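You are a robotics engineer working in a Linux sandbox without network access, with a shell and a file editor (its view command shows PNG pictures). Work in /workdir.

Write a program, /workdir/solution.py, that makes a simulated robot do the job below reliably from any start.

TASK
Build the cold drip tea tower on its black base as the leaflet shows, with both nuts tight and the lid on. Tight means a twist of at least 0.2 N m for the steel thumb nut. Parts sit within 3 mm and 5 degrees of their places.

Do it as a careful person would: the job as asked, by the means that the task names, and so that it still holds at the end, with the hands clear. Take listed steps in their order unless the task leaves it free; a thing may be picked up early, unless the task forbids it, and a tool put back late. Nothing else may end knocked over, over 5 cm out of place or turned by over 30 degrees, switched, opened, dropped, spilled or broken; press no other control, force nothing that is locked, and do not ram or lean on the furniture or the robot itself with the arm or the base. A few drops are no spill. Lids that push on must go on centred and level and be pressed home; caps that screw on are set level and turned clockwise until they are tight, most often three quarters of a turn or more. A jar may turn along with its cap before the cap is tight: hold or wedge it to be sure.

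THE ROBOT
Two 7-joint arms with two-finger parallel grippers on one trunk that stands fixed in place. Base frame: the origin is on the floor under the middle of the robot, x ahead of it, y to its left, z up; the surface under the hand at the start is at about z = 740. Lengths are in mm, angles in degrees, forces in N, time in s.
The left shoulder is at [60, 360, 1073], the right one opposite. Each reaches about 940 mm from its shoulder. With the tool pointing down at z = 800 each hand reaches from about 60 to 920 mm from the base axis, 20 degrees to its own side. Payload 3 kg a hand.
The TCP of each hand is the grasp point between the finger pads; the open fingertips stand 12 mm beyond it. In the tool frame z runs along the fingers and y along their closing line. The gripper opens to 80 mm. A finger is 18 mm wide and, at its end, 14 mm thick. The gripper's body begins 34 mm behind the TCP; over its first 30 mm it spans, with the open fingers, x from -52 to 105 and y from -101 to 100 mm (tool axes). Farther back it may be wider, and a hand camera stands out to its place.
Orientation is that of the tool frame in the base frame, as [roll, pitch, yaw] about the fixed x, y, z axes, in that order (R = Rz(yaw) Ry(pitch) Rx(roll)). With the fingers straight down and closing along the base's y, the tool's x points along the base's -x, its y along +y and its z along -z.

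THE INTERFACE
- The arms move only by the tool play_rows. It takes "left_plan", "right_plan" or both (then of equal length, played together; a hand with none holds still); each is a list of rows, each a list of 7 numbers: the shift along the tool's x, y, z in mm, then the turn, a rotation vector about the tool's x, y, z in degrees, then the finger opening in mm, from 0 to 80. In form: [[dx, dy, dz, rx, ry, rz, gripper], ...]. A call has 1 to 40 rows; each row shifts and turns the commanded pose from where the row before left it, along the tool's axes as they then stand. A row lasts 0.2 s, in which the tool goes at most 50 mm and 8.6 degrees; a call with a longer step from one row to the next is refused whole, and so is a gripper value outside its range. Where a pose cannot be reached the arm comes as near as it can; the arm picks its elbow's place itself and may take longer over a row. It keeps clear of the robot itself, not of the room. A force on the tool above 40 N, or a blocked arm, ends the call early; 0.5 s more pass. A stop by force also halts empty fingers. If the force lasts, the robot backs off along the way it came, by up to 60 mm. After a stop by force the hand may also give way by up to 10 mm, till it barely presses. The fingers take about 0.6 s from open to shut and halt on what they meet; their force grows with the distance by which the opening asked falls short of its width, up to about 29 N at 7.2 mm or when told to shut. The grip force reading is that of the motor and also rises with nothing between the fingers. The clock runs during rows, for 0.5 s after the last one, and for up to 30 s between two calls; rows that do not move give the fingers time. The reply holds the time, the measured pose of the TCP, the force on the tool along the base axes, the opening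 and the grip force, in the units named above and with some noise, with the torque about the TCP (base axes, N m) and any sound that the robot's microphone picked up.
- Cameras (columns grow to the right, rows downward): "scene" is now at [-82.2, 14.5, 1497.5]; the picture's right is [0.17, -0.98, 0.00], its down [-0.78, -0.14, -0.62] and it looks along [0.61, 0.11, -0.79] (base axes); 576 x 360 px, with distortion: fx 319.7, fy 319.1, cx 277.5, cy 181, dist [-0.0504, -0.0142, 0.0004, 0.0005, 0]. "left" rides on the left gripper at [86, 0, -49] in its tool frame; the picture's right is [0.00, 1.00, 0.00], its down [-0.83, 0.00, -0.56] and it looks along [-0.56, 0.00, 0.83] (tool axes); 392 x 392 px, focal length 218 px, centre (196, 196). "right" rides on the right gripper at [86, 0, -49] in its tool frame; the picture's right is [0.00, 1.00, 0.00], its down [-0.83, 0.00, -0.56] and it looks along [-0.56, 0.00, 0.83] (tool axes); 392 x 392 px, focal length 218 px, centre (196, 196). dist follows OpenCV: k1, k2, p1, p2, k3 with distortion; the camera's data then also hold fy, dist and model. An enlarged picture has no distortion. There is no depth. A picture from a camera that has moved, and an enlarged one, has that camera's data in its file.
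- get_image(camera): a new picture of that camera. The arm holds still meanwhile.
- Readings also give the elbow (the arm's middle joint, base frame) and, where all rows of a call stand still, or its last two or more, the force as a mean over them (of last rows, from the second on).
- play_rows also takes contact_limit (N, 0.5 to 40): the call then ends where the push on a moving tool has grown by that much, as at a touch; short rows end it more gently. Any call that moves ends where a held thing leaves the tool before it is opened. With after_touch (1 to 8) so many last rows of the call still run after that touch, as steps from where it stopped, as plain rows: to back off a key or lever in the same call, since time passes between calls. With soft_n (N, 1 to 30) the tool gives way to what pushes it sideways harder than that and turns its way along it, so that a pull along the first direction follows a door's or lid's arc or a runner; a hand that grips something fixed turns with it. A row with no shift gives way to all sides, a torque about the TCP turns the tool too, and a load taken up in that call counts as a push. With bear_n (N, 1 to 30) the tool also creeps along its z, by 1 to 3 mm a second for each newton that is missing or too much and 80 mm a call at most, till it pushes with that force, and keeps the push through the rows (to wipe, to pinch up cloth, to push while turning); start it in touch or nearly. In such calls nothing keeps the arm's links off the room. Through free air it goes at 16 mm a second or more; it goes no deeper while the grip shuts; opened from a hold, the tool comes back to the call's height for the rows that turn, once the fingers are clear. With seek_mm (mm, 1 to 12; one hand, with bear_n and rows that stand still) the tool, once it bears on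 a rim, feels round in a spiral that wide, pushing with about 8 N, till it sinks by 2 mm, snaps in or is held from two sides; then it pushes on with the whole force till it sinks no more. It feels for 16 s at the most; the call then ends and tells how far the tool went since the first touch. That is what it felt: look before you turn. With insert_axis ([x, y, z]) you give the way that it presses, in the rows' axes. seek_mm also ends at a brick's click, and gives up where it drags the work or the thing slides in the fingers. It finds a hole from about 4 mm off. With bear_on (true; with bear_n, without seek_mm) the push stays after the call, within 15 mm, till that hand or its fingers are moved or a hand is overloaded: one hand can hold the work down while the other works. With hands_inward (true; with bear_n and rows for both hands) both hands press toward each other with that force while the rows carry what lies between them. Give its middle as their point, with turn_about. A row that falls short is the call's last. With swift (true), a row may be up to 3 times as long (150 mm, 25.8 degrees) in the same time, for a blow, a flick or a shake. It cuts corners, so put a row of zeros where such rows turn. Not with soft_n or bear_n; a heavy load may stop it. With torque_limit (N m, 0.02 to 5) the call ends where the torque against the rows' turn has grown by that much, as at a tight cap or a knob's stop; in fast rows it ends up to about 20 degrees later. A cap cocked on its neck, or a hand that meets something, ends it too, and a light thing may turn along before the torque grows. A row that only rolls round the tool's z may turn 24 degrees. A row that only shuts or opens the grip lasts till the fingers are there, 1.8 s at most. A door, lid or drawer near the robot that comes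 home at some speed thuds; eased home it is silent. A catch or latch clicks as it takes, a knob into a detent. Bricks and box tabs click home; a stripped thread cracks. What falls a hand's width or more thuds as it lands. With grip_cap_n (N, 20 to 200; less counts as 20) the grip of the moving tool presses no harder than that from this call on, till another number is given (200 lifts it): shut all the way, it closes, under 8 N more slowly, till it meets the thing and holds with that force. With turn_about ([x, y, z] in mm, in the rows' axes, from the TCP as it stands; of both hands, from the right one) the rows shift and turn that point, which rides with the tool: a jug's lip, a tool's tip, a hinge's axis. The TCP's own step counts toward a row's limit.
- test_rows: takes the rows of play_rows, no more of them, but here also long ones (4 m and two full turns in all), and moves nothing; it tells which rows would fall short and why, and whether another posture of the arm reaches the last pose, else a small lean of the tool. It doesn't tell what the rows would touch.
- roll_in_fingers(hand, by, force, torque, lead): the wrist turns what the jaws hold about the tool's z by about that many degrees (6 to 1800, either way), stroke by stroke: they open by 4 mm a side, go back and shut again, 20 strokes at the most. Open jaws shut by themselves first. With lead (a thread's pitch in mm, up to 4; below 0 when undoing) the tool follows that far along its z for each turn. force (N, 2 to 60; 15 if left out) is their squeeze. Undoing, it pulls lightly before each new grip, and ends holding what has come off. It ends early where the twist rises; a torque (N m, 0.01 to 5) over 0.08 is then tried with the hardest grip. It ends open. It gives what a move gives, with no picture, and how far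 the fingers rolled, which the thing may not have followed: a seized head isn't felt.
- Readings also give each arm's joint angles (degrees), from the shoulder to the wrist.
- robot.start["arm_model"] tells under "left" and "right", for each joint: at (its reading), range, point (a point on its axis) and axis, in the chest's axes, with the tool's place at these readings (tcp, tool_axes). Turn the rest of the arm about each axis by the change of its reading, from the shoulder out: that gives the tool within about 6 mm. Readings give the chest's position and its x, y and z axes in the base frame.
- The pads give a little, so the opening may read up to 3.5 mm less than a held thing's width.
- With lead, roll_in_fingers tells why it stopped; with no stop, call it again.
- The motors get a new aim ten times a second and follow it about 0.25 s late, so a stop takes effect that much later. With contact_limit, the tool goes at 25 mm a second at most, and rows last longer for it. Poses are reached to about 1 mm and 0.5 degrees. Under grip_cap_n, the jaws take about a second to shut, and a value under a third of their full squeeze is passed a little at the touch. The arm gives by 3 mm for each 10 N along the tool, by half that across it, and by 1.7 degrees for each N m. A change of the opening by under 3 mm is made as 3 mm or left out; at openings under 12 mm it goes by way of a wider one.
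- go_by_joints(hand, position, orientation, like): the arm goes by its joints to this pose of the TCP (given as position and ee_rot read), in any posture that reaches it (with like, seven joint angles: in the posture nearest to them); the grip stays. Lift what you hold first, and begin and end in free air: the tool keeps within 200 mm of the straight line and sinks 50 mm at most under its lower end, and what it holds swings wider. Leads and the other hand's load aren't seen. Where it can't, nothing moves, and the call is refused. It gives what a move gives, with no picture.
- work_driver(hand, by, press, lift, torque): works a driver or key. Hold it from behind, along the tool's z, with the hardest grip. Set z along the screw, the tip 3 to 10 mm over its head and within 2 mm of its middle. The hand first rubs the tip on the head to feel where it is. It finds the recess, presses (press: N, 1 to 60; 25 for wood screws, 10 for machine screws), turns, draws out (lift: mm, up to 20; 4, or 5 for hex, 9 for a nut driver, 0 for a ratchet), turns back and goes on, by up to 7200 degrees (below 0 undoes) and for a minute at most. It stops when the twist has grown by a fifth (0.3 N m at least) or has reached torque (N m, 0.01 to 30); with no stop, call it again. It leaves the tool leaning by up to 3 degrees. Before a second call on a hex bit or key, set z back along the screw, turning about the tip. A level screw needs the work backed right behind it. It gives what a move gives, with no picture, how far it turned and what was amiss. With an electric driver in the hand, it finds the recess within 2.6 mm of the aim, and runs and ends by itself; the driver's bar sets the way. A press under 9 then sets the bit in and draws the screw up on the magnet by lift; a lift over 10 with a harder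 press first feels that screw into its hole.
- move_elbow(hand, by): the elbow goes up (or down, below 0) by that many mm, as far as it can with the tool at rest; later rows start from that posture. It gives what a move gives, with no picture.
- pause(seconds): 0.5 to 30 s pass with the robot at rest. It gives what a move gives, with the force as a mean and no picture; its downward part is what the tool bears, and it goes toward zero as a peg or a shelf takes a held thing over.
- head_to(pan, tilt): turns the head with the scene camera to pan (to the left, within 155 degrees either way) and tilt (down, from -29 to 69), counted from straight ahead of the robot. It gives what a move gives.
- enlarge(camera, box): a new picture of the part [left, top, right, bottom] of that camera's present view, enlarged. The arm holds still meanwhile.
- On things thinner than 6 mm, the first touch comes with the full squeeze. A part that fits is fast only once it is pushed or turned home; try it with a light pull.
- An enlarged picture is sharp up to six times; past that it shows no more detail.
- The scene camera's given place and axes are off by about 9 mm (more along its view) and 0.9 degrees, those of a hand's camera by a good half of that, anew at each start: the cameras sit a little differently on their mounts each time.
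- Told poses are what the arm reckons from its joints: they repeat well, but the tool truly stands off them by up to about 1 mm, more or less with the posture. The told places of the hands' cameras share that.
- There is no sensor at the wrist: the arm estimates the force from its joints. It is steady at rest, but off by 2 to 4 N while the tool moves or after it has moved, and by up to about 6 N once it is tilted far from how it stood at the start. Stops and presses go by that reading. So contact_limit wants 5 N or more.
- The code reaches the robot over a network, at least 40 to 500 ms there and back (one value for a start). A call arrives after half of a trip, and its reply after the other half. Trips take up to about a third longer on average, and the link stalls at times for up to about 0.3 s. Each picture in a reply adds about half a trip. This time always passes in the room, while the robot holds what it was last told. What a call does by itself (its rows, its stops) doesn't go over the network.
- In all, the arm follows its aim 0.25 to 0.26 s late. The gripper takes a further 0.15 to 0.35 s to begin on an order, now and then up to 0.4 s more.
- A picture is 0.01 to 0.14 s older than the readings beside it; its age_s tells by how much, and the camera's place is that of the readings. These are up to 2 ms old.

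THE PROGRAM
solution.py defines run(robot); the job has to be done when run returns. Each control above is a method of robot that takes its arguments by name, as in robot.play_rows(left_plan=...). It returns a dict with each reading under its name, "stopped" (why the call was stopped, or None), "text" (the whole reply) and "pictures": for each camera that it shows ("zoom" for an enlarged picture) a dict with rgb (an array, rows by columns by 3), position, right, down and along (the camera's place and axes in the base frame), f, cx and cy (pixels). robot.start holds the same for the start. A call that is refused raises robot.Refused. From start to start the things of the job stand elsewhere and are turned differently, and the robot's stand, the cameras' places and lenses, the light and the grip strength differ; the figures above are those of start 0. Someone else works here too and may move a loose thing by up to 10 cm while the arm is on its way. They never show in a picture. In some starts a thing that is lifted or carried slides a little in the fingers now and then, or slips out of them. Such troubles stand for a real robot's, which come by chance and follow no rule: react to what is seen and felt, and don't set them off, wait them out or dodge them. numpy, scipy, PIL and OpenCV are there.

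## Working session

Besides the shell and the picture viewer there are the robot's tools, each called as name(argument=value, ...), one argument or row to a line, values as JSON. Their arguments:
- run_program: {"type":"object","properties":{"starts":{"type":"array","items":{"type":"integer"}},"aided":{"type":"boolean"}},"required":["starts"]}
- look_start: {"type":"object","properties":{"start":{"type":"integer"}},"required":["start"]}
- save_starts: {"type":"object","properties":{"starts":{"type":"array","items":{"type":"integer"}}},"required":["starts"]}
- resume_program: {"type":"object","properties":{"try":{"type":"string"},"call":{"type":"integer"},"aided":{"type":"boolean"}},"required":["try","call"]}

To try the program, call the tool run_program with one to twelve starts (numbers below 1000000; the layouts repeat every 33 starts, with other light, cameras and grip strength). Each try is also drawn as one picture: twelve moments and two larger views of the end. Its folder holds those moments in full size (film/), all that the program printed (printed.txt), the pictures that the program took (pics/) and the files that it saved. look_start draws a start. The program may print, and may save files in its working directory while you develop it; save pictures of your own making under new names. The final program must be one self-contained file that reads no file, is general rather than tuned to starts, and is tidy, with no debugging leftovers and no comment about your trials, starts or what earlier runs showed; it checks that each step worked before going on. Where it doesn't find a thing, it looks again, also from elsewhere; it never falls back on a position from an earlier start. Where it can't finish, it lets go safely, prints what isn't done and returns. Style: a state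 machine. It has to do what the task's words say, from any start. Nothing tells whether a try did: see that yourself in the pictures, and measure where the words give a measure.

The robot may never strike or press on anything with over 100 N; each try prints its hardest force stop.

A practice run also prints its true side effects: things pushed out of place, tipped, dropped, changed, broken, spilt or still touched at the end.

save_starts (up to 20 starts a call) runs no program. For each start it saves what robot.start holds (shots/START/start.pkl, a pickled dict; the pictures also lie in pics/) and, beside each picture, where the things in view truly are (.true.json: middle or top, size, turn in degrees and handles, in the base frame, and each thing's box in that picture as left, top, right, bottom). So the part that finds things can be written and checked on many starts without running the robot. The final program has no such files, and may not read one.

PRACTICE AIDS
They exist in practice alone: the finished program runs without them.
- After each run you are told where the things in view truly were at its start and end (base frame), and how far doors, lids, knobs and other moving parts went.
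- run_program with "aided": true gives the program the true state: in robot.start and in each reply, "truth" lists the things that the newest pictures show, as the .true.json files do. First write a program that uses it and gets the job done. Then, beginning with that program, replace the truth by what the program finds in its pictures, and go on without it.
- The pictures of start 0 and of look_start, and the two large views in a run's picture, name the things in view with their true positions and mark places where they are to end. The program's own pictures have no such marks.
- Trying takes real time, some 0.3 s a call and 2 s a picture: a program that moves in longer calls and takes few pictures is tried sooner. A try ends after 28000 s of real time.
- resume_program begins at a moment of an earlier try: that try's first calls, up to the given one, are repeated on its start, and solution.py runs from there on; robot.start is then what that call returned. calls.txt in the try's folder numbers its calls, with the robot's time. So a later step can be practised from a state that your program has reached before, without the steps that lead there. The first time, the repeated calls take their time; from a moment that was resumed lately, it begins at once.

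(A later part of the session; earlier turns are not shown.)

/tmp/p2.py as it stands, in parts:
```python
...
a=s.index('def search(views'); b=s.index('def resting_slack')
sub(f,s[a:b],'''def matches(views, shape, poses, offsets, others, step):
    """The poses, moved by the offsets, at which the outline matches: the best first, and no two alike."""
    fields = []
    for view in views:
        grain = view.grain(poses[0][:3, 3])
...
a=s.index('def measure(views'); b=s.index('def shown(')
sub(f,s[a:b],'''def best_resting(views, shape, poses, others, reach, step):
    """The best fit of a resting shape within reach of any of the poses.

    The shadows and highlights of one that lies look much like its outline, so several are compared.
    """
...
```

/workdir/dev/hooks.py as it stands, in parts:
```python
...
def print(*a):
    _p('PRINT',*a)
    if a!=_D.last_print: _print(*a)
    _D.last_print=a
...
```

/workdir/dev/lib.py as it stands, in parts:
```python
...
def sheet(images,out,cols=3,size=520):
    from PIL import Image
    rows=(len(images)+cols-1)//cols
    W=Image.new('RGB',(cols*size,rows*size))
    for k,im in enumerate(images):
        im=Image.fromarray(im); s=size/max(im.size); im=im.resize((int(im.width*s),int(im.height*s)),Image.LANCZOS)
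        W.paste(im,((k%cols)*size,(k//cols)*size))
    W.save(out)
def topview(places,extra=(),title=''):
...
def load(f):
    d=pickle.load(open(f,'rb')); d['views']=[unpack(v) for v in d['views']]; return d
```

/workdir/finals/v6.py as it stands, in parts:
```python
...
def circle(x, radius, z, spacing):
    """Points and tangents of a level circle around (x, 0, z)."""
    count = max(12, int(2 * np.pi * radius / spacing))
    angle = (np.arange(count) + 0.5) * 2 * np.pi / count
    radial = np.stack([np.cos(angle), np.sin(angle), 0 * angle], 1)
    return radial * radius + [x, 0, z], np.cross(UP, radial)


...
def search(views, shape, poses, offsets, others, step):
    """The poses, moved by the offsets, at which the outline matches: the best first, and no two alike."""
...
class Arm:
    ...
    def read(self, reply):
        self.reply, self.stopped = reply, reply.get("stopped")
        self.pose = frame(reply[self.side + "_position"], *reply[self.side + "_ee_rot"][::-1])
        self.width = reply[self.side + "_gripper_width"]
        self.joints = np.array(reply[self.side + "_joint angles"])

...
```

```bash
cd /workdir && export OMP_NUM_THREADS=1 && cat > dev/t56.py <<'EOF'
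import re,glob,numpy as np
R=[]
for f in sorted(glob.glob('/workdir/runs/0[3-5]*/log.txt')):
    prev=None;k=0
    for l in open(f):
        m=re.search(r'(rows\d+|roll_in_fingers|go_by_joints) ([lr]) \[([^\]]*)\] \[([^\]]*)\].* j \[([^\]]*)\](.*)',l)
        if 'STATE tighten' in l: k=0
        if not m: continue
        p=np.array(eval(m[3])); j=np.array(eval(m[5])); rot=eval(m[4])
        if m[1]=='roll_in_fingers':
            k+=1
            if prev is not None and prev[2]==m[2] and np.linalg.norm((p-prev[0])[:2])<30:
                ro=re.search(r'rolled: ([-\d.]+)',l); st=re.search(r'strokes: (\d+)',l)
                R.append((f.split('/')[3],m[2],k,prev[1][6],j[6],j[2],np.linalg.norm((p-prev[0])[:2]),float(ro[1]) if ro else -1,int(st[1]) if st else -1,m[6].split('[')[0].strip()[:40]))
        prev=(p,j,m[2])
print(len(R),'calls; drift pct',np.percentile([r[6] for r in R],[50,90,99]))
for r in R:
    if r[6]>1.8 or r[2]>3: print(r[:6],round(r[6],1),r[7:])
lim=[r for r in R if r[3]>=116 or r[3]<=-206]; print('begin at limit',len(lim),np.round(sorted(r[6] for r in lim),1))
import collections; print(collections.Counter(r[9] for r in R))
EOF
python3 dev/t56.py; cat > dev/t57.py <<'EOF'
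exec(open('/workdir/dev/lib.py').read())
f=sorted(glob.glob('/workdir/runs/052_start5037/d*_clutter.pkl'))[0]; d=load(f)
im=topview(d['places'])
px=lambda p:np.stack([350-(p[...,1]-50)*0.7,700-(p[...,0]-100)*0.7],-1)
for u,v in px(d['clutter']): cv2.circle(im,(int(u),int(v)),1,(255,0,0),-1)
sheet([im]+[v.rgb for v in d['views']],'/workdir/v/a.png',3,600); print(f)
EOF
python3 dev/t57.py
```

```text
280 calls; drift pct [0.53851648 1.14320488 2.04855681]
('036_start125', 'r', 4, np.int64(101), np.int64(6), np.int64(17)) 0.4 (136.0, 3, 'the twist at the wrist rose to the torqu')
('039_start129', 'r', 4, np.int64(100), np.int64(-3), np.int64(15)) 0.6 (131.0, 3, 'the twist at the wrist rose to the torqu')
('040_start142', 'r', 4, np.int64(103), np.int64(104), np.int64(-1)) 1.2 (720.0, 5, '')
('040_start142', 'r', 5, np.int64(104), np.int64(0), np.int64(17)) 0.8 (125.0, 3, 'the twist at the wrist rose to the torqu')
('040_start147', 'r', 4, np.int64(100), np.int64(100), np.int64(7)) 1.3 (900.0, 6, '')
('040_start147', 'r', 5, np.int64(100), np.int64(-74), np.int64(20)) 1.2 (184.0, 5, 'the twist at the wrist rose to the torqu')
('040_start148', 'r', 1, np.int64(79), np.int64(100), np.int64(9)) 2.0 (920.0, 6, '')
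('041_start144', 'r', 4, np.int64(97), np.int64(98), np.int64(0)) 1.1 (720.0, 5, '')
('041_start144', 'r', 5, np.int64(98), np.int64(98), np.int64(0)) 0.6 (720.0, 5, '')
('052_start5035', 'l', 3, np.int64(-187), np.int64(-73), np.int64(28)) 1.8 (293.0, 5, 'the twist at the wrist rose to the torqu')
('052_start5046', 'r', 3, np.int64(119), np.int64(26), np.int64(4)) 9.6 (417.0, 7, '')
('052_start5046', 'r', 4, np.int64(26), np.int64(45), np.int64(2)) 6.2 (11.0, 1, 'the grip shut on nothing')
('052_start5051', 'l', 1, np.int64(-29), np.int64(-207), np.int64(85)) 2.1 (603.0, 9, '')
('052_start5053', 'r', 4, np.int64(100), np.int64(-49), np.int64(26)) 0.8 (188.0, 5, 'the twist at the wrist rose to the torqu')
('052_start5098', 'r', 4, np.int64(100), np.int64(-141), np.int64(42)) 0.5 (288.0, 6, 'the twist at the wrist rose to the torqu')
begin at limit 31 [0.1 0.1 0.1 0.1 0.1 0.1 0.2 0.2 0.2 0.4 0.4 0.4 0.5 0.5 0.6 0.6 0.6 0.6
 0.6 0.6 0.7 0.7 0.7 0.8 0.9 0.9 0.9 1.  1.2 1.3 9.6]
Counter({'': 190, 'the twist at the wrist rose to the torqu': 88, 'the arm has no room for the strokes': 1, 'the grip shut on nothing': 1})
/workdir/runs/052_start5037/d016_clutter.pkl
```

View /workdir/v/a.png

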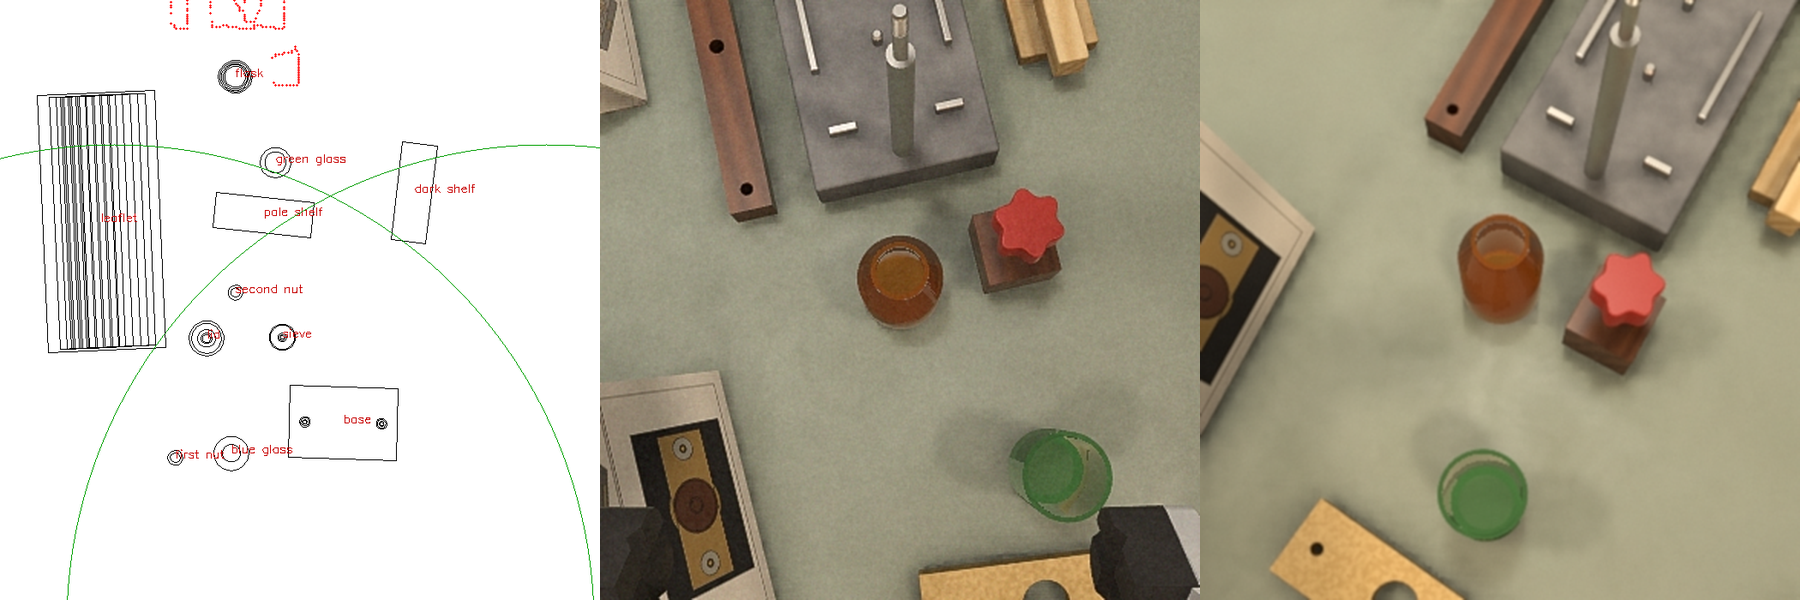

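```bash
cd /workdir && ls finals && diff -r src finals/src_v6 && echo same && wc -l src/*.py && grep -n "def " src/g_task.py src/f_planner.py
```

```text
src_v2
src_v3
src_v4
src_v4a
src_v5
src_v6
v1.py
v2.py
v3.py
v4.py
v5.py
v6.py
same
   125 src/a_geometry.py
   355 src/b_shapes.py
   510 src/c_vision.py
   341 src/d_arm.py
   236 src/e_scene.py
   347 src/f_planner.py
   583 src/g_task.py
  2497 total
src/g_task.py:51:    def __init__(self, robot):
src/g_task.py:63:    def run(self):
src/g_task.py:74:    def after_trouble(self, state):
src/g_task.py:86:    def step(self):
src/g_task.py:90:    def onward(self):
src/g_task.py:97:    def is_nut(self):
src/g_task.py:101:    def is_shelf(self):
src/g_task.py:106:    def other(self, arm):
src/g_task.py:109:    def floor(self):
src/g_task.py:112:    def stow(self, arm):
src/g_task.py:118:    def travel(self, arm, goal):
src/g_task.py:122:    def take_viewpoint(self, arm, x, y, z, yaw, tilt):
src/g_task.py:125:    def back_off(self, arm):
src/g_task.py:132:    def edge_on(self, view, pose):
src/g_task.py:136:    def measure_load(self, view):
src/g_task.py:148:    def load_in(self, view):
src/g_task.py:154:    def locate_base(self, view, held=()):
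src/g_task.py:158:    def over_seat(self, height):
src/g_task.py:163:    def height_of(self, z):
src/g_task.py:166:    def foot_height(self):
src/g_task.py:169:    def rest_height(self):
src/g_task.py:176:    def park(self):
src/g_task.py:183:    def overviews(self):
src/g_task.py:193:    def find_base(self):
src/g_task.py:201:    def calibrate(self):
src/g_task.py:221:    def survey(self):
src/g_task.py:240:    def choose(self):
src/g_task.py:262:    def neighbour_to_move(self):
src/g_task.py:271:    def approach(self):
src/g_task.py:282:    def sight_part(self, may_have_fallen):
src/g_task.py:291:    def follow_part(self, planned):
src/g_task.py:300:    def grasp(self):
src/g_task.py:325:    def look_around(self):
src/g_task.py:334:    def lift(self):
src/g_task.py:346:    def set_down(self):
src/g_task.py:374:    def spare_shelves(self):
src/g_task.py:378:    def scout(self):
src/g_task.py:396:    def rake(self):
src/g_task.py:414:    def sweep(self, stroke):
src/g_task.py:427:    def carry(self):
src/g_task.py:444:    def align(self):
src/g_task.py:464:    def insert(self):
src/g_task.py:483:    def draw_out(self):
src/g_task.py:495:    def tighten(self):
src/g_task.py:505:    def settle(self):
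src/g_task.py:515:    def release(self):
src/g_task.py:524:    def check(self):
src/g_task.py:543:    def recover(self):
src/g_task.py:564:    def abandon(self):
src/g_task.py:571:    def finish(self):
src/g_task.py:582:def run(robot):
src/f_planner.py:24:def far_grips(pose, width, opening):
src/f_planner.py:29:def round_grips(height, slanted_height, width, opening):
src/f_planner.py:38:def shelf_grips(hole, low):
src/f_planner.py:79:def grips_for(name, pose):
src/f_planner.py:91:def rough_grips(name, pose):
src/f_planner.py:106:def workable(tools):
src/f_planner.py:111:def ways_to_rest(shape, grip_pose, opening):
src/f_planner.py:128:def way_back(pick, load):
src/f_planner.py:136:def best_pose(arm, poses, cloud, opening, lift):
src/f_planner.py:142:    def merit_of(index, count):
src/f_planner.py:162:    def __init__(self, scene, arms):
src/f_planner.py:166:    def cloud(self, arm, *left_out):
src/f_planner.py:171:    def cloud_at_seat(self, arm, step):
src/f_planner.py:174:    def lift(self, point):
src/f_planner.py:178:    def views_of_base(self, arm):
src/f_planner.py:194:    def seating(self, arm, step, grip_pose, opening):
src/f_planner.py:202:    def seaters(self, step):
src/f_planner.py:212:    def excess(self, points):
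src/f_planner.py:221:    def stroke(self, arm, step, held):
src/f_planner.py:255:    def picks(self, step, pose, choices):
src/f_planner.py:278:    def useful_picks(self, step, pose, seaters):
src/f_planner.py:289:    def spots(self, name):
src/f_planner.py:303:    def relay(self, step, pick, load, seaters):
src/f_planner.py:325:    def detours(self, step, pose, useful):
src/f_planner.py:334:    def choose(self, step):
```

```bash
cd /workdir && cat src/g_task.py
```

```text
# ---------------------------------------------------------------------------------------------
# The job
# ---------------------------------------------------------------------------------------------

class State(enum.Enum):
    """Each value is the name of the Builder's method for that state."""
    PARK = "park"
    FIND_BASE = "find_base"
    CALIBRATE = "calibrate"
    SURVEY = "survey"
    CHOOSE = "choose"
    APPROACH = "approach"
    GRASP = "grasp"
    LOOK_AROUND = "look_around"
    LIFT = "lift"
    SET_DOWN = "set_down"
    SCOUT = "scout"
    RAKE = "rake"
    CARRY = "carry"
    ALIGN = "align"
    INSERT = "insert"
    DRAW_OUT = "draw_out"
    TIGHTEN = "tighten"
    SETTLE = "settle"
    RELEASE = "release"
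    CHECK = "check"
    RECOVER = "recover"
    ABANDON = "abandon"
    FINISH = "finish"
    DONE = "done"


OVER_PARTS, OVER_ALL = TABLE + 100, TABLE + 285
GAP = 7.0                   # between a part and its support, for the last look
SLIDE = 4.0                 # how far the part may slide in the fingers after that look
NUT_TORQUE, NUT_PITCH = 0.35, 1.25
WELL_PLACED, PLACED = 1.8, 3.0
MOST_TROUBLES, MOST_PICKS, MOST_REGRIPS, MOST_STROKES = 9, 24, 2, 8     # for each part
MOST_ENDINGS = 4
# Where a part is aimed, try after try, beside the measured middle of its seat.
NUDGES = ((0, 0), (0, 0), (0.9, 0), (-0.5, 0.8), (-0.5, -0.8), (-1.7, 0), (0.9, 1.5), (0.9, -1.5))
QUARTERS = [(x, y, x + 220, y + 220) for x in (0, 172) for y in (0, 172)]
# Where a hand looks at the table from: x, y outwards on its own side, z, yaw inwards, tilt.
VIEWPOINTS = ((470, 220, 1230, 0, -15), (680, 150, 1120, 0, -15), (380, 330, 1120, 60, -5),
              (640, 300, 1120, 110, -5), (420, 60, 1130, -50, -10))


class Builder:
    """The state machine: each state is a method that returns the next state."""

    def __init__(self, robot):
        self.robot, self.scene = robot, Scene()
        self.arms = [Arm(robot, "left"), Arm(robot, "right")]
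        self.planner = Planner(self.scene, self.arms)
        self.steps = list(STEPS)    # those still to do
        self.errand = None          # the step of a part that is moved out of the way, or borrowed for raking
        self.count = Counter()      # of the troubles and tries with the present part
        self.arm = self.pick = None
        self.direct = False         # whether the pick takes the part straight to its use
        self.match = 1.0            # how well the held part's outline matched at the last look
        self.tight = False          # whether the present part, if a nut, has reached its torque

    def run(self):
        state = State.PARK
        while state is not State.DONE:
            try:
                state = getattr(self, state.value)()
            except (Trouble, self.robot.Refused, ArithmeticError, np.linalg.LinAlgError) as trouble:
                print(f"{state.value}, {self.step.part if self.steps else 'at the end'}: {trouble}")
                state = self.after_trouble(state)
        left = ", ".join(step.part for step in self.steps)
        print(f"Not done; these are not in the tower: {left}." if left else "The tower is built.")

    def after_trouble(self, state):
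        if state in (State.ABANDON, State.FINISH):
            self.count["endings"] += 1
            return State.FINISH if self.count["endings"] < MOST_ENDINGS else State.DONE
        self.count["troubles"] += 1
        if self.count["troubles"] > MOST_TROUBLES:
            return State.ABANDON
        if state in (State.APPROACH, State.GRASP, State.LOOK_AROUND):
            self.planner.failed.append(self.pick)
        return state if state in (State.PARK, State.FIND_BASE, State.CALIBRATE) else State.RECOVER

    @property
    def step(self):
        return self.errand or self.steps[0]

    @property
    def onward(self):
        """The state in which the held part goes on."""
        if not self.direct:
            return State.SET_DOWN
        return State.RAKE if self.errand else State.CARRY

    @property
    def is_nut(self):
        return kind(self.step.part) == "nut"

    @property
    def is_shelf(self):
        return kind(self.step.part) == "shelf"

    # ----- moving and looking

    def other(self, arm):
        return self.arms[arm is self.arms[0]]

    def floor(self):
        return OVER_PARTS if "leaflet" in self.scene.places else OVER_ALL

    def stow(self, arm):
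        if apart(arm.pose, arm.home)[0] > 10:
            other = self.other(arm)
            cloud = np.vstack([cloud_of(self.scene.bodies()), other.chain.cloud(other.joints)])
            arm.travel(arm.home, cloud, self.floor())

    def travel(self, arm, goal):
        self.stow(self.other(arm))
        arm.travel(goal, self.planner.cloud(arm), self.floor())

    def take_viewpoint(self, arm, x, y, z, yaw, tilt):
        self.travel(arm, tool_pose((x, y * arm.outwards, z), -yaw * arm.outwards, tilt))

    def back_off(self, arm):
        """Takes the hand and its load up, as far as the arm can, till they are clear of what is near."""
        near = "base" in self.scene.places and self.scene.over_base(arm.pose[:3, 3], 20)
        way = (self.scene.tower_top() + 23 if near else OVER_PARTS) - lowest(arm.pose, arm.corners())
        if arm.pose[2, 3] < OVER_ALL + 60:
            arm.glide(backed(arm.aim, max(way, 25.0)), 15.0)

    def edge_on(self, view, pose):
        """Whether the part, at that pose, is a shelf that shows too little of its faces to be measured."""
        return self.is_shelf and apply(inverse(pose), view.eye)[2] < 2 * SHELF_THICKNESS

    def measure_load(self, view):
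        """Finds out how the part sits in the fingers, and tells whether it is seen there."""
        if self.edge_on(view, self.arm.held.pose):
            return False
        fit = measure_held(view, self.arm.load)
        self.match = fit.quality
        if fit.quality < 0.6:
            self.arm.refresh()
        if fit.quality > 0.4:
            self.arm.load = Body(self.arm.load.shape, fit.pose)
        return fit.quality > 0.4

    def load_in(self, view):
        """Measures the held part, and returns it where the picture shows it."""
        if not self.measure_load(view):
            raise Trouble("the part is not seen in the fingers")
        return Body(self.arm.load.shape, view.tool @ self.arm.load.pose)

    def locate_base(self, view, held=()):
        if not self.scene.locate("base", [view], held):
            raise Trouble("the base is not where it was")

    def over_seat(self, height):
        """The tool pose that holds the part's foot at this height over its support's."""
        shape, pose = self.arm.held
        return shape.aligned(self.scene.seat(self.step, height), pose) @ inverse(self.arm.load.pose)

    def height_of(self, z):
        return z - self.scene.places[self.step.support][2, 3]

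    def foot_height(self):
        return self.height_of(self.arm.held.pose[2, 3])

    def rest_height(self):
        """The lowest height to which the fingers can take the part's foot."""
        fingertips = self.height_of(lowest(self.arm.pose, finger_shape(0).corners))
        return max(self.step.seat, self.foot_height() - fingertips + self.step.rim + 1.2)

    # ----- getting ready

    def park(self):
        for arm in self.arms:
            arm.rise(max(0.0, OVER_ALL + 40 - arm.pose[2, 3]))
        for arm in self.arms:
            self.stow(arm)
        return State.FIND_BASE

    def overviews(self):
        """Pictures of the table, one after another: first from the head, then from the hands."""
        camera = Camera()
        for pan, tilt in ((0, 50), (20, 45), (-20, 55)):
            self.robot.head_to(pan=pan, tilt=tilt)
            yield View(self.robot.get_image(camera="scene")["pictures"]["scene"], camera)
        for viewpoint, arm in itertools.product(VIEWPOINTS, self.arms):
            self.take_viewpoint(arm, *viewpoint)
            yield arm.look()

    def find_base(self):
        for view in self.overviews():
            for fit in Chart([view], [], cell=4.0).candidates(SHAPES["base"], 1):
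                if fit.quality > SEEN:
                    self.scene.places["base"] = fit.pose
                    return State.CALIBRATE
        raise Trouble("the base is not seen")

    def calibrate(self):
        """Each hand's camera finds its own mount from pictures of the base."""
        for arm in self.arms:
            sightings, base, arm.camera.mount = [], self.scene.places["base"], np.eye(4)
            for pose in self.planner.views_of_base(arm):
                self.travel(arm, pose)
                if not sightings:
                    chart = Chart([arm.look()], [], base[:2, 3] - 280, base[:2, 3] + 280)
                    fits = chart.candidates(SHAPES["base"], 1)
                    base = fits[0].pose if fits and fits[0].quality > SEEN else base
                view = arm.look(arm.frame_around(apply(base, ROUGH_BASE.corners * 1.15)))
                fit, sighting = sight_base(view, base, 25.0)
                if fit.quality > 0.6:
                    sightings.append(sighting)
                    base, miss = calibrate(arm.camera, sightings, base)
                    self.scene.places["base"] = base
            if len(sightings) < 4 or miss > 1.0 + 0.2 * self.count["troubles"]:
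                raise Trouble(f"the {arm.side} camera's pictures of the base do not agree")
        return State.SURVEY

    def survey(self):
        """Looks over the table, from one place after another, till every thing is found."""
        scene, part, views = self.scene, self.step.part, []
        for index, viewpoint in enumerate(VIEWPOINTS):
            for arm in self.arms[::-1]:
                self.take_viewpoint(arm, *viewpoint)
                views += [arm.look(box) for box in QUARTERS]
            views = [view for view in views if not view.camera.dazzled] or views
            # Fallen parts are harder to make out, so they are judged from more sides.
            if index >= scene.disturbed and scene.find_all(self.step, views):
                break
        for name in ("leaflet", part):
            if name not in scene.places:
                scene.mistakes.clear()
                raise Trouble(f"the {name} is not seen")
        return State.CHOOSE

    # ----- taking a part

    def choose(self):
        scene, planner = self.scene, self.planner
        if self.errand and self.errand.rakes not in scene.places:
            self.errand = None
        if self.step.part not in scene.places:
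            return State.SURVEY
        self.count["picks"] += 1
        if self.count["picks"] > MOST_PICKS:
            return State.ABANDON
        pick, direct = planner.choose(self.step)
        if not pick and not self.errand:
            self.errand, pick = self.neighbour_to_move()
        if pick:
            self.arm, self.pick, self.direct = pick.arm, pick, direct
            return State.APPROACH
        if planner.excess(scene.middle(self.step.part)) > 10 and self.spare_shelves() and not self.errand:
            return State.SCOUT
        if not planner.failed:      # what was found there may be some other thing
            scene.mistakes.append(scene.middle(self.step.part))
        planner.failed.clear()
        raise Trouble("neither hand can get at the part")

    def neighbour_to_move(self):
        """The step of a later part that crowds the next one and can be taken away, and the pick for that."""
        scene = self.scene
        for step in (step for step in self.steps[1:] if {step.part, step.support} <= set(scene.places)):
            if overlap(scene.body(step.part), [scene.body(self.step.part)]) > -70:
                if pick := self.planner.choose(step)[0]:
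                    return step, pick
        return None, None

    def approach(self):
        """Comes over the part and looks whether it and its neighbours are as they were."""
        arm, scene = self.arm, self.scene
        planned = dict(scene.places)
        arm.set_fingers(self.pick.grip.opening)
        self.travel(arm, backed(self.pick.pose, self.pick.lift))
        if not self.sight_part(scene.disturbed):
            return State.LOOK_AROUND
        scene.review([arm.look()])
        return State.GRASP if self.follow_part(planned) else State.CHOOSE

    def sight_part(self, may_have_fallen):
        """Measures the part from close by, and tells whether it is there."""
        name, scene, body = self.step.part, self.scene, self.scene.body(self.step.part)
        in_doubt = may_have_fallen and not scene.in_seat(self.step, body.pose)
        view = self.arm.look_at(body, room=1.6 if in_doubt else 1.1)
        if self.edge_on(view, body.pose) or not shown([view], body, scene.bodies(name), 0.25):
            return True
        return scene.inspect(name, [view]) if in_doubt else scene.confirm(name, [view])

    def follow_part(self, planned):
        """Moves the pick along with the part, and tells whether things are still much as planned."""
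        before, now = planned[self.step.part], self.scene.places[self.step.part]
        turns = self.is_shelf or posture(now) == 1 or posture(now) != posture(before)
        change = now @ inverse(before) if turns else frame((now - before)[:3, 3])
        self.pick = self.pick._replace(pose=change @ self.pick.pose)
        moved = max(apart(pose, self.scene.places[name])[0] for name, pose in planned.items())
        return max(moved, apart(change, np.eye(4))[1]) < 8

    def grasp(self):
        """Goes down to the part, with a look at it half way and one at the end, and shuts the fingers."""
        name, arm, scene = self.step.part, self.arm, self.scene
        arm.go(backed(self.pick.pose, self.pick.lift))
        up = way_out(self.pick.pose)
        for way, pace in ((35.0, 5.0), (0.0, 2.5)):
            if arm.lower([((arm.pose - self.pick.pose)[:3, 3] @ up - way, pace)], up=up):
                raise Trouble("the hand met something on its way to the part")
            planned = dict(scene.places)
            there = self.sight_part(scene.disturbed and way > 0)
            if not (there and self.follow_part(planned)):
                arm.go(backed(arm.aim, self.pick.lift - way), 25.0)
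                return State.CHOOSE if there else State.LOOK_AROUND
            arm.steer(backed(self.pick.pose, way), tolerance=0.7, tries=2)
        # The fingers will centre the part between them, and leave it as it is in the other two ways.
        pose = SHAPES[name].aligned(scene.places[name], self.pick.pose)
        planned, found = inverse(self.pick.pose) @ pose, inverse(arm.pose) @ pose
        load = Body(SHAPES[name], shifted(planned, (found - planned)[:3, 3] * [1, 0, 1]))
        if not arm.take(load, self.pick.grip):
            raise Trouble("the fingers did not shut on the part")
        del scene.places[name]
        scene.mistakes.clear()
        self.count["nudges"] = self.count["setbacks"] = 0
        return State.LIFT

    def look_around(self):
        """The part is not under the hand; it may have been moved."""
        name, scene = self.step.part, self.scene
        scene.mistakes.append(scene.middle(name))
        del scene.places[name]
        if not scene.find(name, [self.arm.look()], scene.mistakes[-1], scene.disturbed):
            raise Trouble("the part is not where it was")
        return State.CHOOSE

    def lift(self):
        """Lifts the part; one that has been taken again in its seat stays in there."""
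        step, arm = self.step, self.arm
        if self.direct and self.scene.in_seat(step, arm.held.pose):
            if self.is_nut:
                return State.TIGHTEN
            arm.rise(2.0)
            self.load_in(arm.look_at(arm.held))
            return State.INSERT
        arm.go(backed(arm.aim, self.pick.lift), 25.0)
        return self.onward

    def set_down(self):
        """Puts the part on a free spot from which it can be taken anew."""
        step, arm, opening = self.step, self.arm, self.pick.grip.opening
        self.measure_load(arm.look_at(arm.held))
        rest = self.planner.relay(step, self.pick, arm.load, self.planner.seaters(step))
        if rest is None:
            raise Trouble("there is no free spot for the part")
        letting_go = rest.tool @ arm.load.pose
        self.travel(arm, backed(rest.tool, rest.lift))
        view = arm.look()
        doubt = 5 if self.measure_load(view) else 25
        self.scene.review([view], [arm.held])
        if overlap(Body(arm.load.shape, rest.pose), self.scene.bodies()) > -12:
            raise Trouble("the spot for the part is no longer free")
        goal, fingers = letting_go @ inverse(arm.load.pose), finger_shape(round(opening)).corners
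        goal = shifted(goal, max(0.0, TABLE + 1.5 - lowest(goal, fingers)) * UP)
        arm.go(backed(goal, rest.lift))
        spare = min(4.0, lowest(goal, fingers) - TABLE - 1.5)
        arm.lower([(rest.lift - 1 - doubt, 5.0), (1 + doubt + spare, 0.8)], up=way_out(goal))
        if arm.pose[2, 3] > goal[2, 3] + doubt:
            raise Trouble("the part met something over the table")
        self.scene.places[step.part] = rest.pose
        arm.let_go(opening)
        arm.go(backed(arm.aim, rest.lift), 25.0)
        return State.CHOOSE

    # ----- raking in a part that is out of reach

    def spare_shelves(self):
        return [step for step in self.steps[1:]
                if kind(step.part) == "shelf" and step.part in self.scene.places]

    def scout(self):
        """Looks at the far part and at what stands around it, and borrows a shelf to rake it in."""
        name, scene, views = self.step.part, self.scene, []
        spot = scene.middle(name) * [1, 1, 0]
        for arm in self.arms:
            outwards = unit(spot - arm.chain.shoulder * [1, 1, 0])
            self.travel(arm, tool_pose(arm.chain.shoulder + 820 * outwards, bearing(-outwards), -40))
            views.append(arm.look(arm.frame_around(disc(190, TABLE, 185) + spot)))
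        if not scene.inspect(name, views):
            scene.mistakes.append(scene.middle(name))
            raise Trouble("the far thing is not the part")
        scene.find_clutter(views, spot)
        for shelf in self.spare_shelves():
            if self.planner.choose(shelf._replace(rakes=name))[0]:
                self.errand = shelf._replace(rakes=name)
                return State.CHOOSE
        raise Trouble("the part is out of reach")

    def rake(self):
        """Makes one stroke with the shelf, or has it put down if there is no more to gain."""
        step, arm, scene = self.step, self.arm, self.scene
        self.count["strokes"] += 1
        stroke = self.planner.stroke(arm, step, arm.load.pose)
        if stroke.way and self.count["strokes"] <= MOST_STROKES:
            self.travel(arm, stroke.lookout)
            view = arm.look()
            self.measure_load(view)
            if not scene.recheck(step.rakes, [view], [arm.held], RAKE_GAP - 1):
                del scene.places[step.rakes]
                scene.disturbed = True
            elif (stroke := self.planner.stroke(arm, step, arm.load.pose)).way:
                self.sweep(stroke)
                return State.RAKE
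        self.errand, self.direct = step._replace(rakes=None), False
        return State.SET_DOWN

    def sweep(self, stroke):
        name, arm, (_, start, push, way, _) = self.step.rakes, self.arm, stroke
        self.travel(arm, backed(start, RAKE_HOVER))
        if arm.lower([(RAKE_HOVER - 15, 5.0), (15, 1.5)]):
            raise Trouble("the shelf met something beside the part")
        arm.glide(shifted(start, way * push), 3.0, contact_limit=TOUCH)
        moved = max(0.0, (arm.pose - start)[:3, 3] @ push - RAKE_GAP)
        self.scene.places[name] = shifted(self.scene.places[name], moved * push)
        arm.go(start, 10.0)
        arm.rise(RAKE_HOVER)

    # ----- putting it into the tower

    def carry(self):
        """Brings the part over the tower and measures both."""
        step, arm, seat = self.step, self.arm, self.scene.seat(self.step)
        seated, merit = self.planner.seating(arm, step, inverse(arm.load.pose), self.pick.grip.width + 6)
        if not np.isfinite(merit) or not workable(seated):
            return State.SET_DOWN
        over = shifted(seated, (self.scene.tower_top() + 25 - seat[2, 3]) * UP)
        if self.is_shelf:
            # It would hide the posts, so it is held aside: away from the hand, or towards the arm.
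            side = (seat - seated)[:3, 3] + (arm.chain.shoulder - seat[:3, 3]) / 100
            over = shifted(over, 77 * np.sign(side @ seat[:3, 1]) * seat[:3, 1])
        self.travel(arm, over)
        view = arm.look()
        self.locate_base(view, [self.load_in(view)])
        askew = self.is_shelf and self.match < 0.7
        return State.SET_DOWN if askew and self.count["picks"] < MOST_PICKS / 4 else State.ALIGN

    def align(self):
        """Holds the part just over its seat, looks at both, and steers the one over the other."""
        step, arm, scene = self.step, self.arm, self.scene
        if self.foot_height() > step.entry + GAP + 3:
            arm.go(self.over_seat(max(step.entry + GAP, self.height_of(scene.tower_top() + 12))), 15.0)
            if arm.lower([(self.foot_height() - step.entry - GAP, 4.0)]):
                raise Trouble("the part met something over its place")
        corners = arm.load.shape.corners
        around = [apply(arm.held.pose, corners * [1.3, 1.3, 0.8]),
                  apply(scene.seat(step, step.entry - 8), corners * [1.3, 1.3, 0])]
        view = arm.look(arm.frame_around(np.vstack(around)))
        held = [self.load_in(view)]
        if not self.is_shelf and not scene.adjust(step.support, [view], held):
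            self.locate_base(arm.look(), held)
        goal = shifted(self.over_seat(step.entry + GAP - 3), (*NUDGES[self.count["nudges"]], 0))
        if apart(arm.pose, goal)[0] > 12:
            raise Trouble("the part and its seat are far apart")
        arm.steer(goal, arm.load.pose[:3, 3])
        return State.INSERT

    def insert(self):
        """Lowers the part into its seat, and tells from its height whether it has gone in."""
        step, arm, height = self.step, self.arm, self.foot_height()
        if self.is_nut:
            arm.lower([(height - step.seat, 0.7)])
            if abs(self.foot_height() - step.entry) < 2.5:
                arm.feel_in()
            if self.foot_height() < step.entry - 2.5:
                return State.TIGHTEN
        else:
            inside, nearly = min(height, step.entry - 3), self.rest_height() + 2
            caught = arm.lower([(height - inside, 0.8), (inside - nearly, max(1.0, (inside - nearly) / 30))])
            home = self.rest_height() + SLIDE
            if caught and self.is_shelf and home < self.foot_height() < step.entry - 2:
                arm.feel_in()
            if self.foot_height() < home:
                return State.SETTLE
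        return State.DRAW_OUT

    def draw_out(self):
        """Lifts a part that has caught for another try; it is levelled on the way, as it may have tipped."""
        step, arm = self.step, self.arm
        for _ in range(4):
            self.measure_load(arm.look_at(arm.held))
            if arm.glide(self.over_seat(step.entry + GAP), 4.0, contact_limit=2 * TOUCH):
                break
        self.count["nudges"] = (self.count["nudges"] + 1) % len(NUDGES)
        if not self.count["nudges"]:
            raise Trouble("the part does not go in")
        return State.ALIGN

    def tighten(self):
        step, arm = self.step, self.arm
        self.scene.places[step.part] = self.scene.seat(step)
        deepest = arm.pose[2, 3] - (self.foot_height() - step.seat) - 2.5
        for _ in range(5):
            self.tight = arm.screw(NUT_TORQUE, NUT_PITCH)
            if arm.stopped or arm.pose[2, 3] < deepest:
                break
        return State.RELEASE

    def settle(self):
        """Uses the seat's play to bring the part nearer to the tower's middle, and presses it home."""
        step, arm, rest = self.step, self.arm, self.rest_height()
        inwards = self.scene.place(step) - self.scene.seat(step)[:3, 3]
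        arm.steer(shifted(self.over_seat(rest + 2), inwards / 2), arm.load.pose[:3, 3], tries=3)
        arm.lower([(self.foot_height() - rest + step.press / 2 * (rest <= step.seat), 0.6)], step.press)
        if self.foot_height() > rest + SLIDE:
            raise Trouble("the part does not go home")
        return State.RELEASE

    def release(self):
        step, arm = self.step, self.arm
        self.scene.places[step.part] = self.scene.seat(step)
        arm.let_go(self.pick.grip.width + (16 if step.rim else 6))
        arm.rise(max(45.0, self.scene.tower_top() + 35 - arm.pose[2, 3]), 15.0)
        if self.is_nut:
            arm.unwind()
        return State.CHECK

    def check(self):
        """Measures the part against the tower; one that sits badly or is not tight is taken again."""
        step, arm, scene = self.step, self.arm, self.scene
        self.locate_base(arm.look_at(*scene.tower()))
        if not scene.find_in_tower(step, [arm.look_at(scene.body(step.part))]):
            raise Trouble("the part is not seen in its place")
        pose = scene.places[step.part]
        allowed = WELL_PLACED if self.count["regrips"] < MOST_REGRIPS else PLACED
        off = (pose[:3, 3] - scene.place(step)) * (UP if self.is_nut else 1)    # a thread centres its nut
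        if length(off) > allowed or lean(pose) > 3 or self.is_nut and not self.tight:
            self.count["regrips"] += 1
            return State.CHOOSE
        scene.built.append(step.part)
        del self.steps[0]
        self.count, self.tight, self.planner.failed = Counter(), False, []
        return State.CHOOSE if self.steps else State.FINISH

    # ----- after a trouble, and at the end

    def recover(self):
        """Backs off; a part that is still held is tried again, any other is looked for anew."""
        step, arm, scene = self.step, self.arm, self.scene
        if arm is None:
            return State.SURVEY
        arm.refresh()
        if not arm.load:
            grip = self.pick.grip
            arm.set_fingers(max(arm.opening, grip.opening if self.is_shelf else grip.width + 6))
        for each in self.arms:
            self.back_off(each)
        if arm.load:
            self.count["setbacks"] += 1
            return self.onward if self.count["setbacks"] == 1 else State.SET_DOWN
        scene.disturbed = True
        scene.places.pop(step.part, None)
        if scene.over_base(arm.pose[:3, 3]) and not self.errand:
            if scene.find_in_tower(step, [arm.look_at(Body(SHAPES[step.part], scene.seat(step)))]):
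                return State.CHECK
        return State.SURVEY

    def abandon(self):
        """Gives the job up; a part that is still held is put on the table."""
        if self.arm and self.arm.load:
            self.back_off(self.arm)
            self.set_down()
        return State.FINISH

    def finish(self):
        for arm in self.arms:
            if arm.load:
                arm.lower([(lowest(arm.pose, arm.corners()) - TABLE + 3, 3.0)])
                arm.let_go(arm.width + 10)
            self.back_off(arm)
        for arm in self.arms:
            self.stow(arm)
        return State.DONE


def run(robot):
    Builder(robot).run()
```

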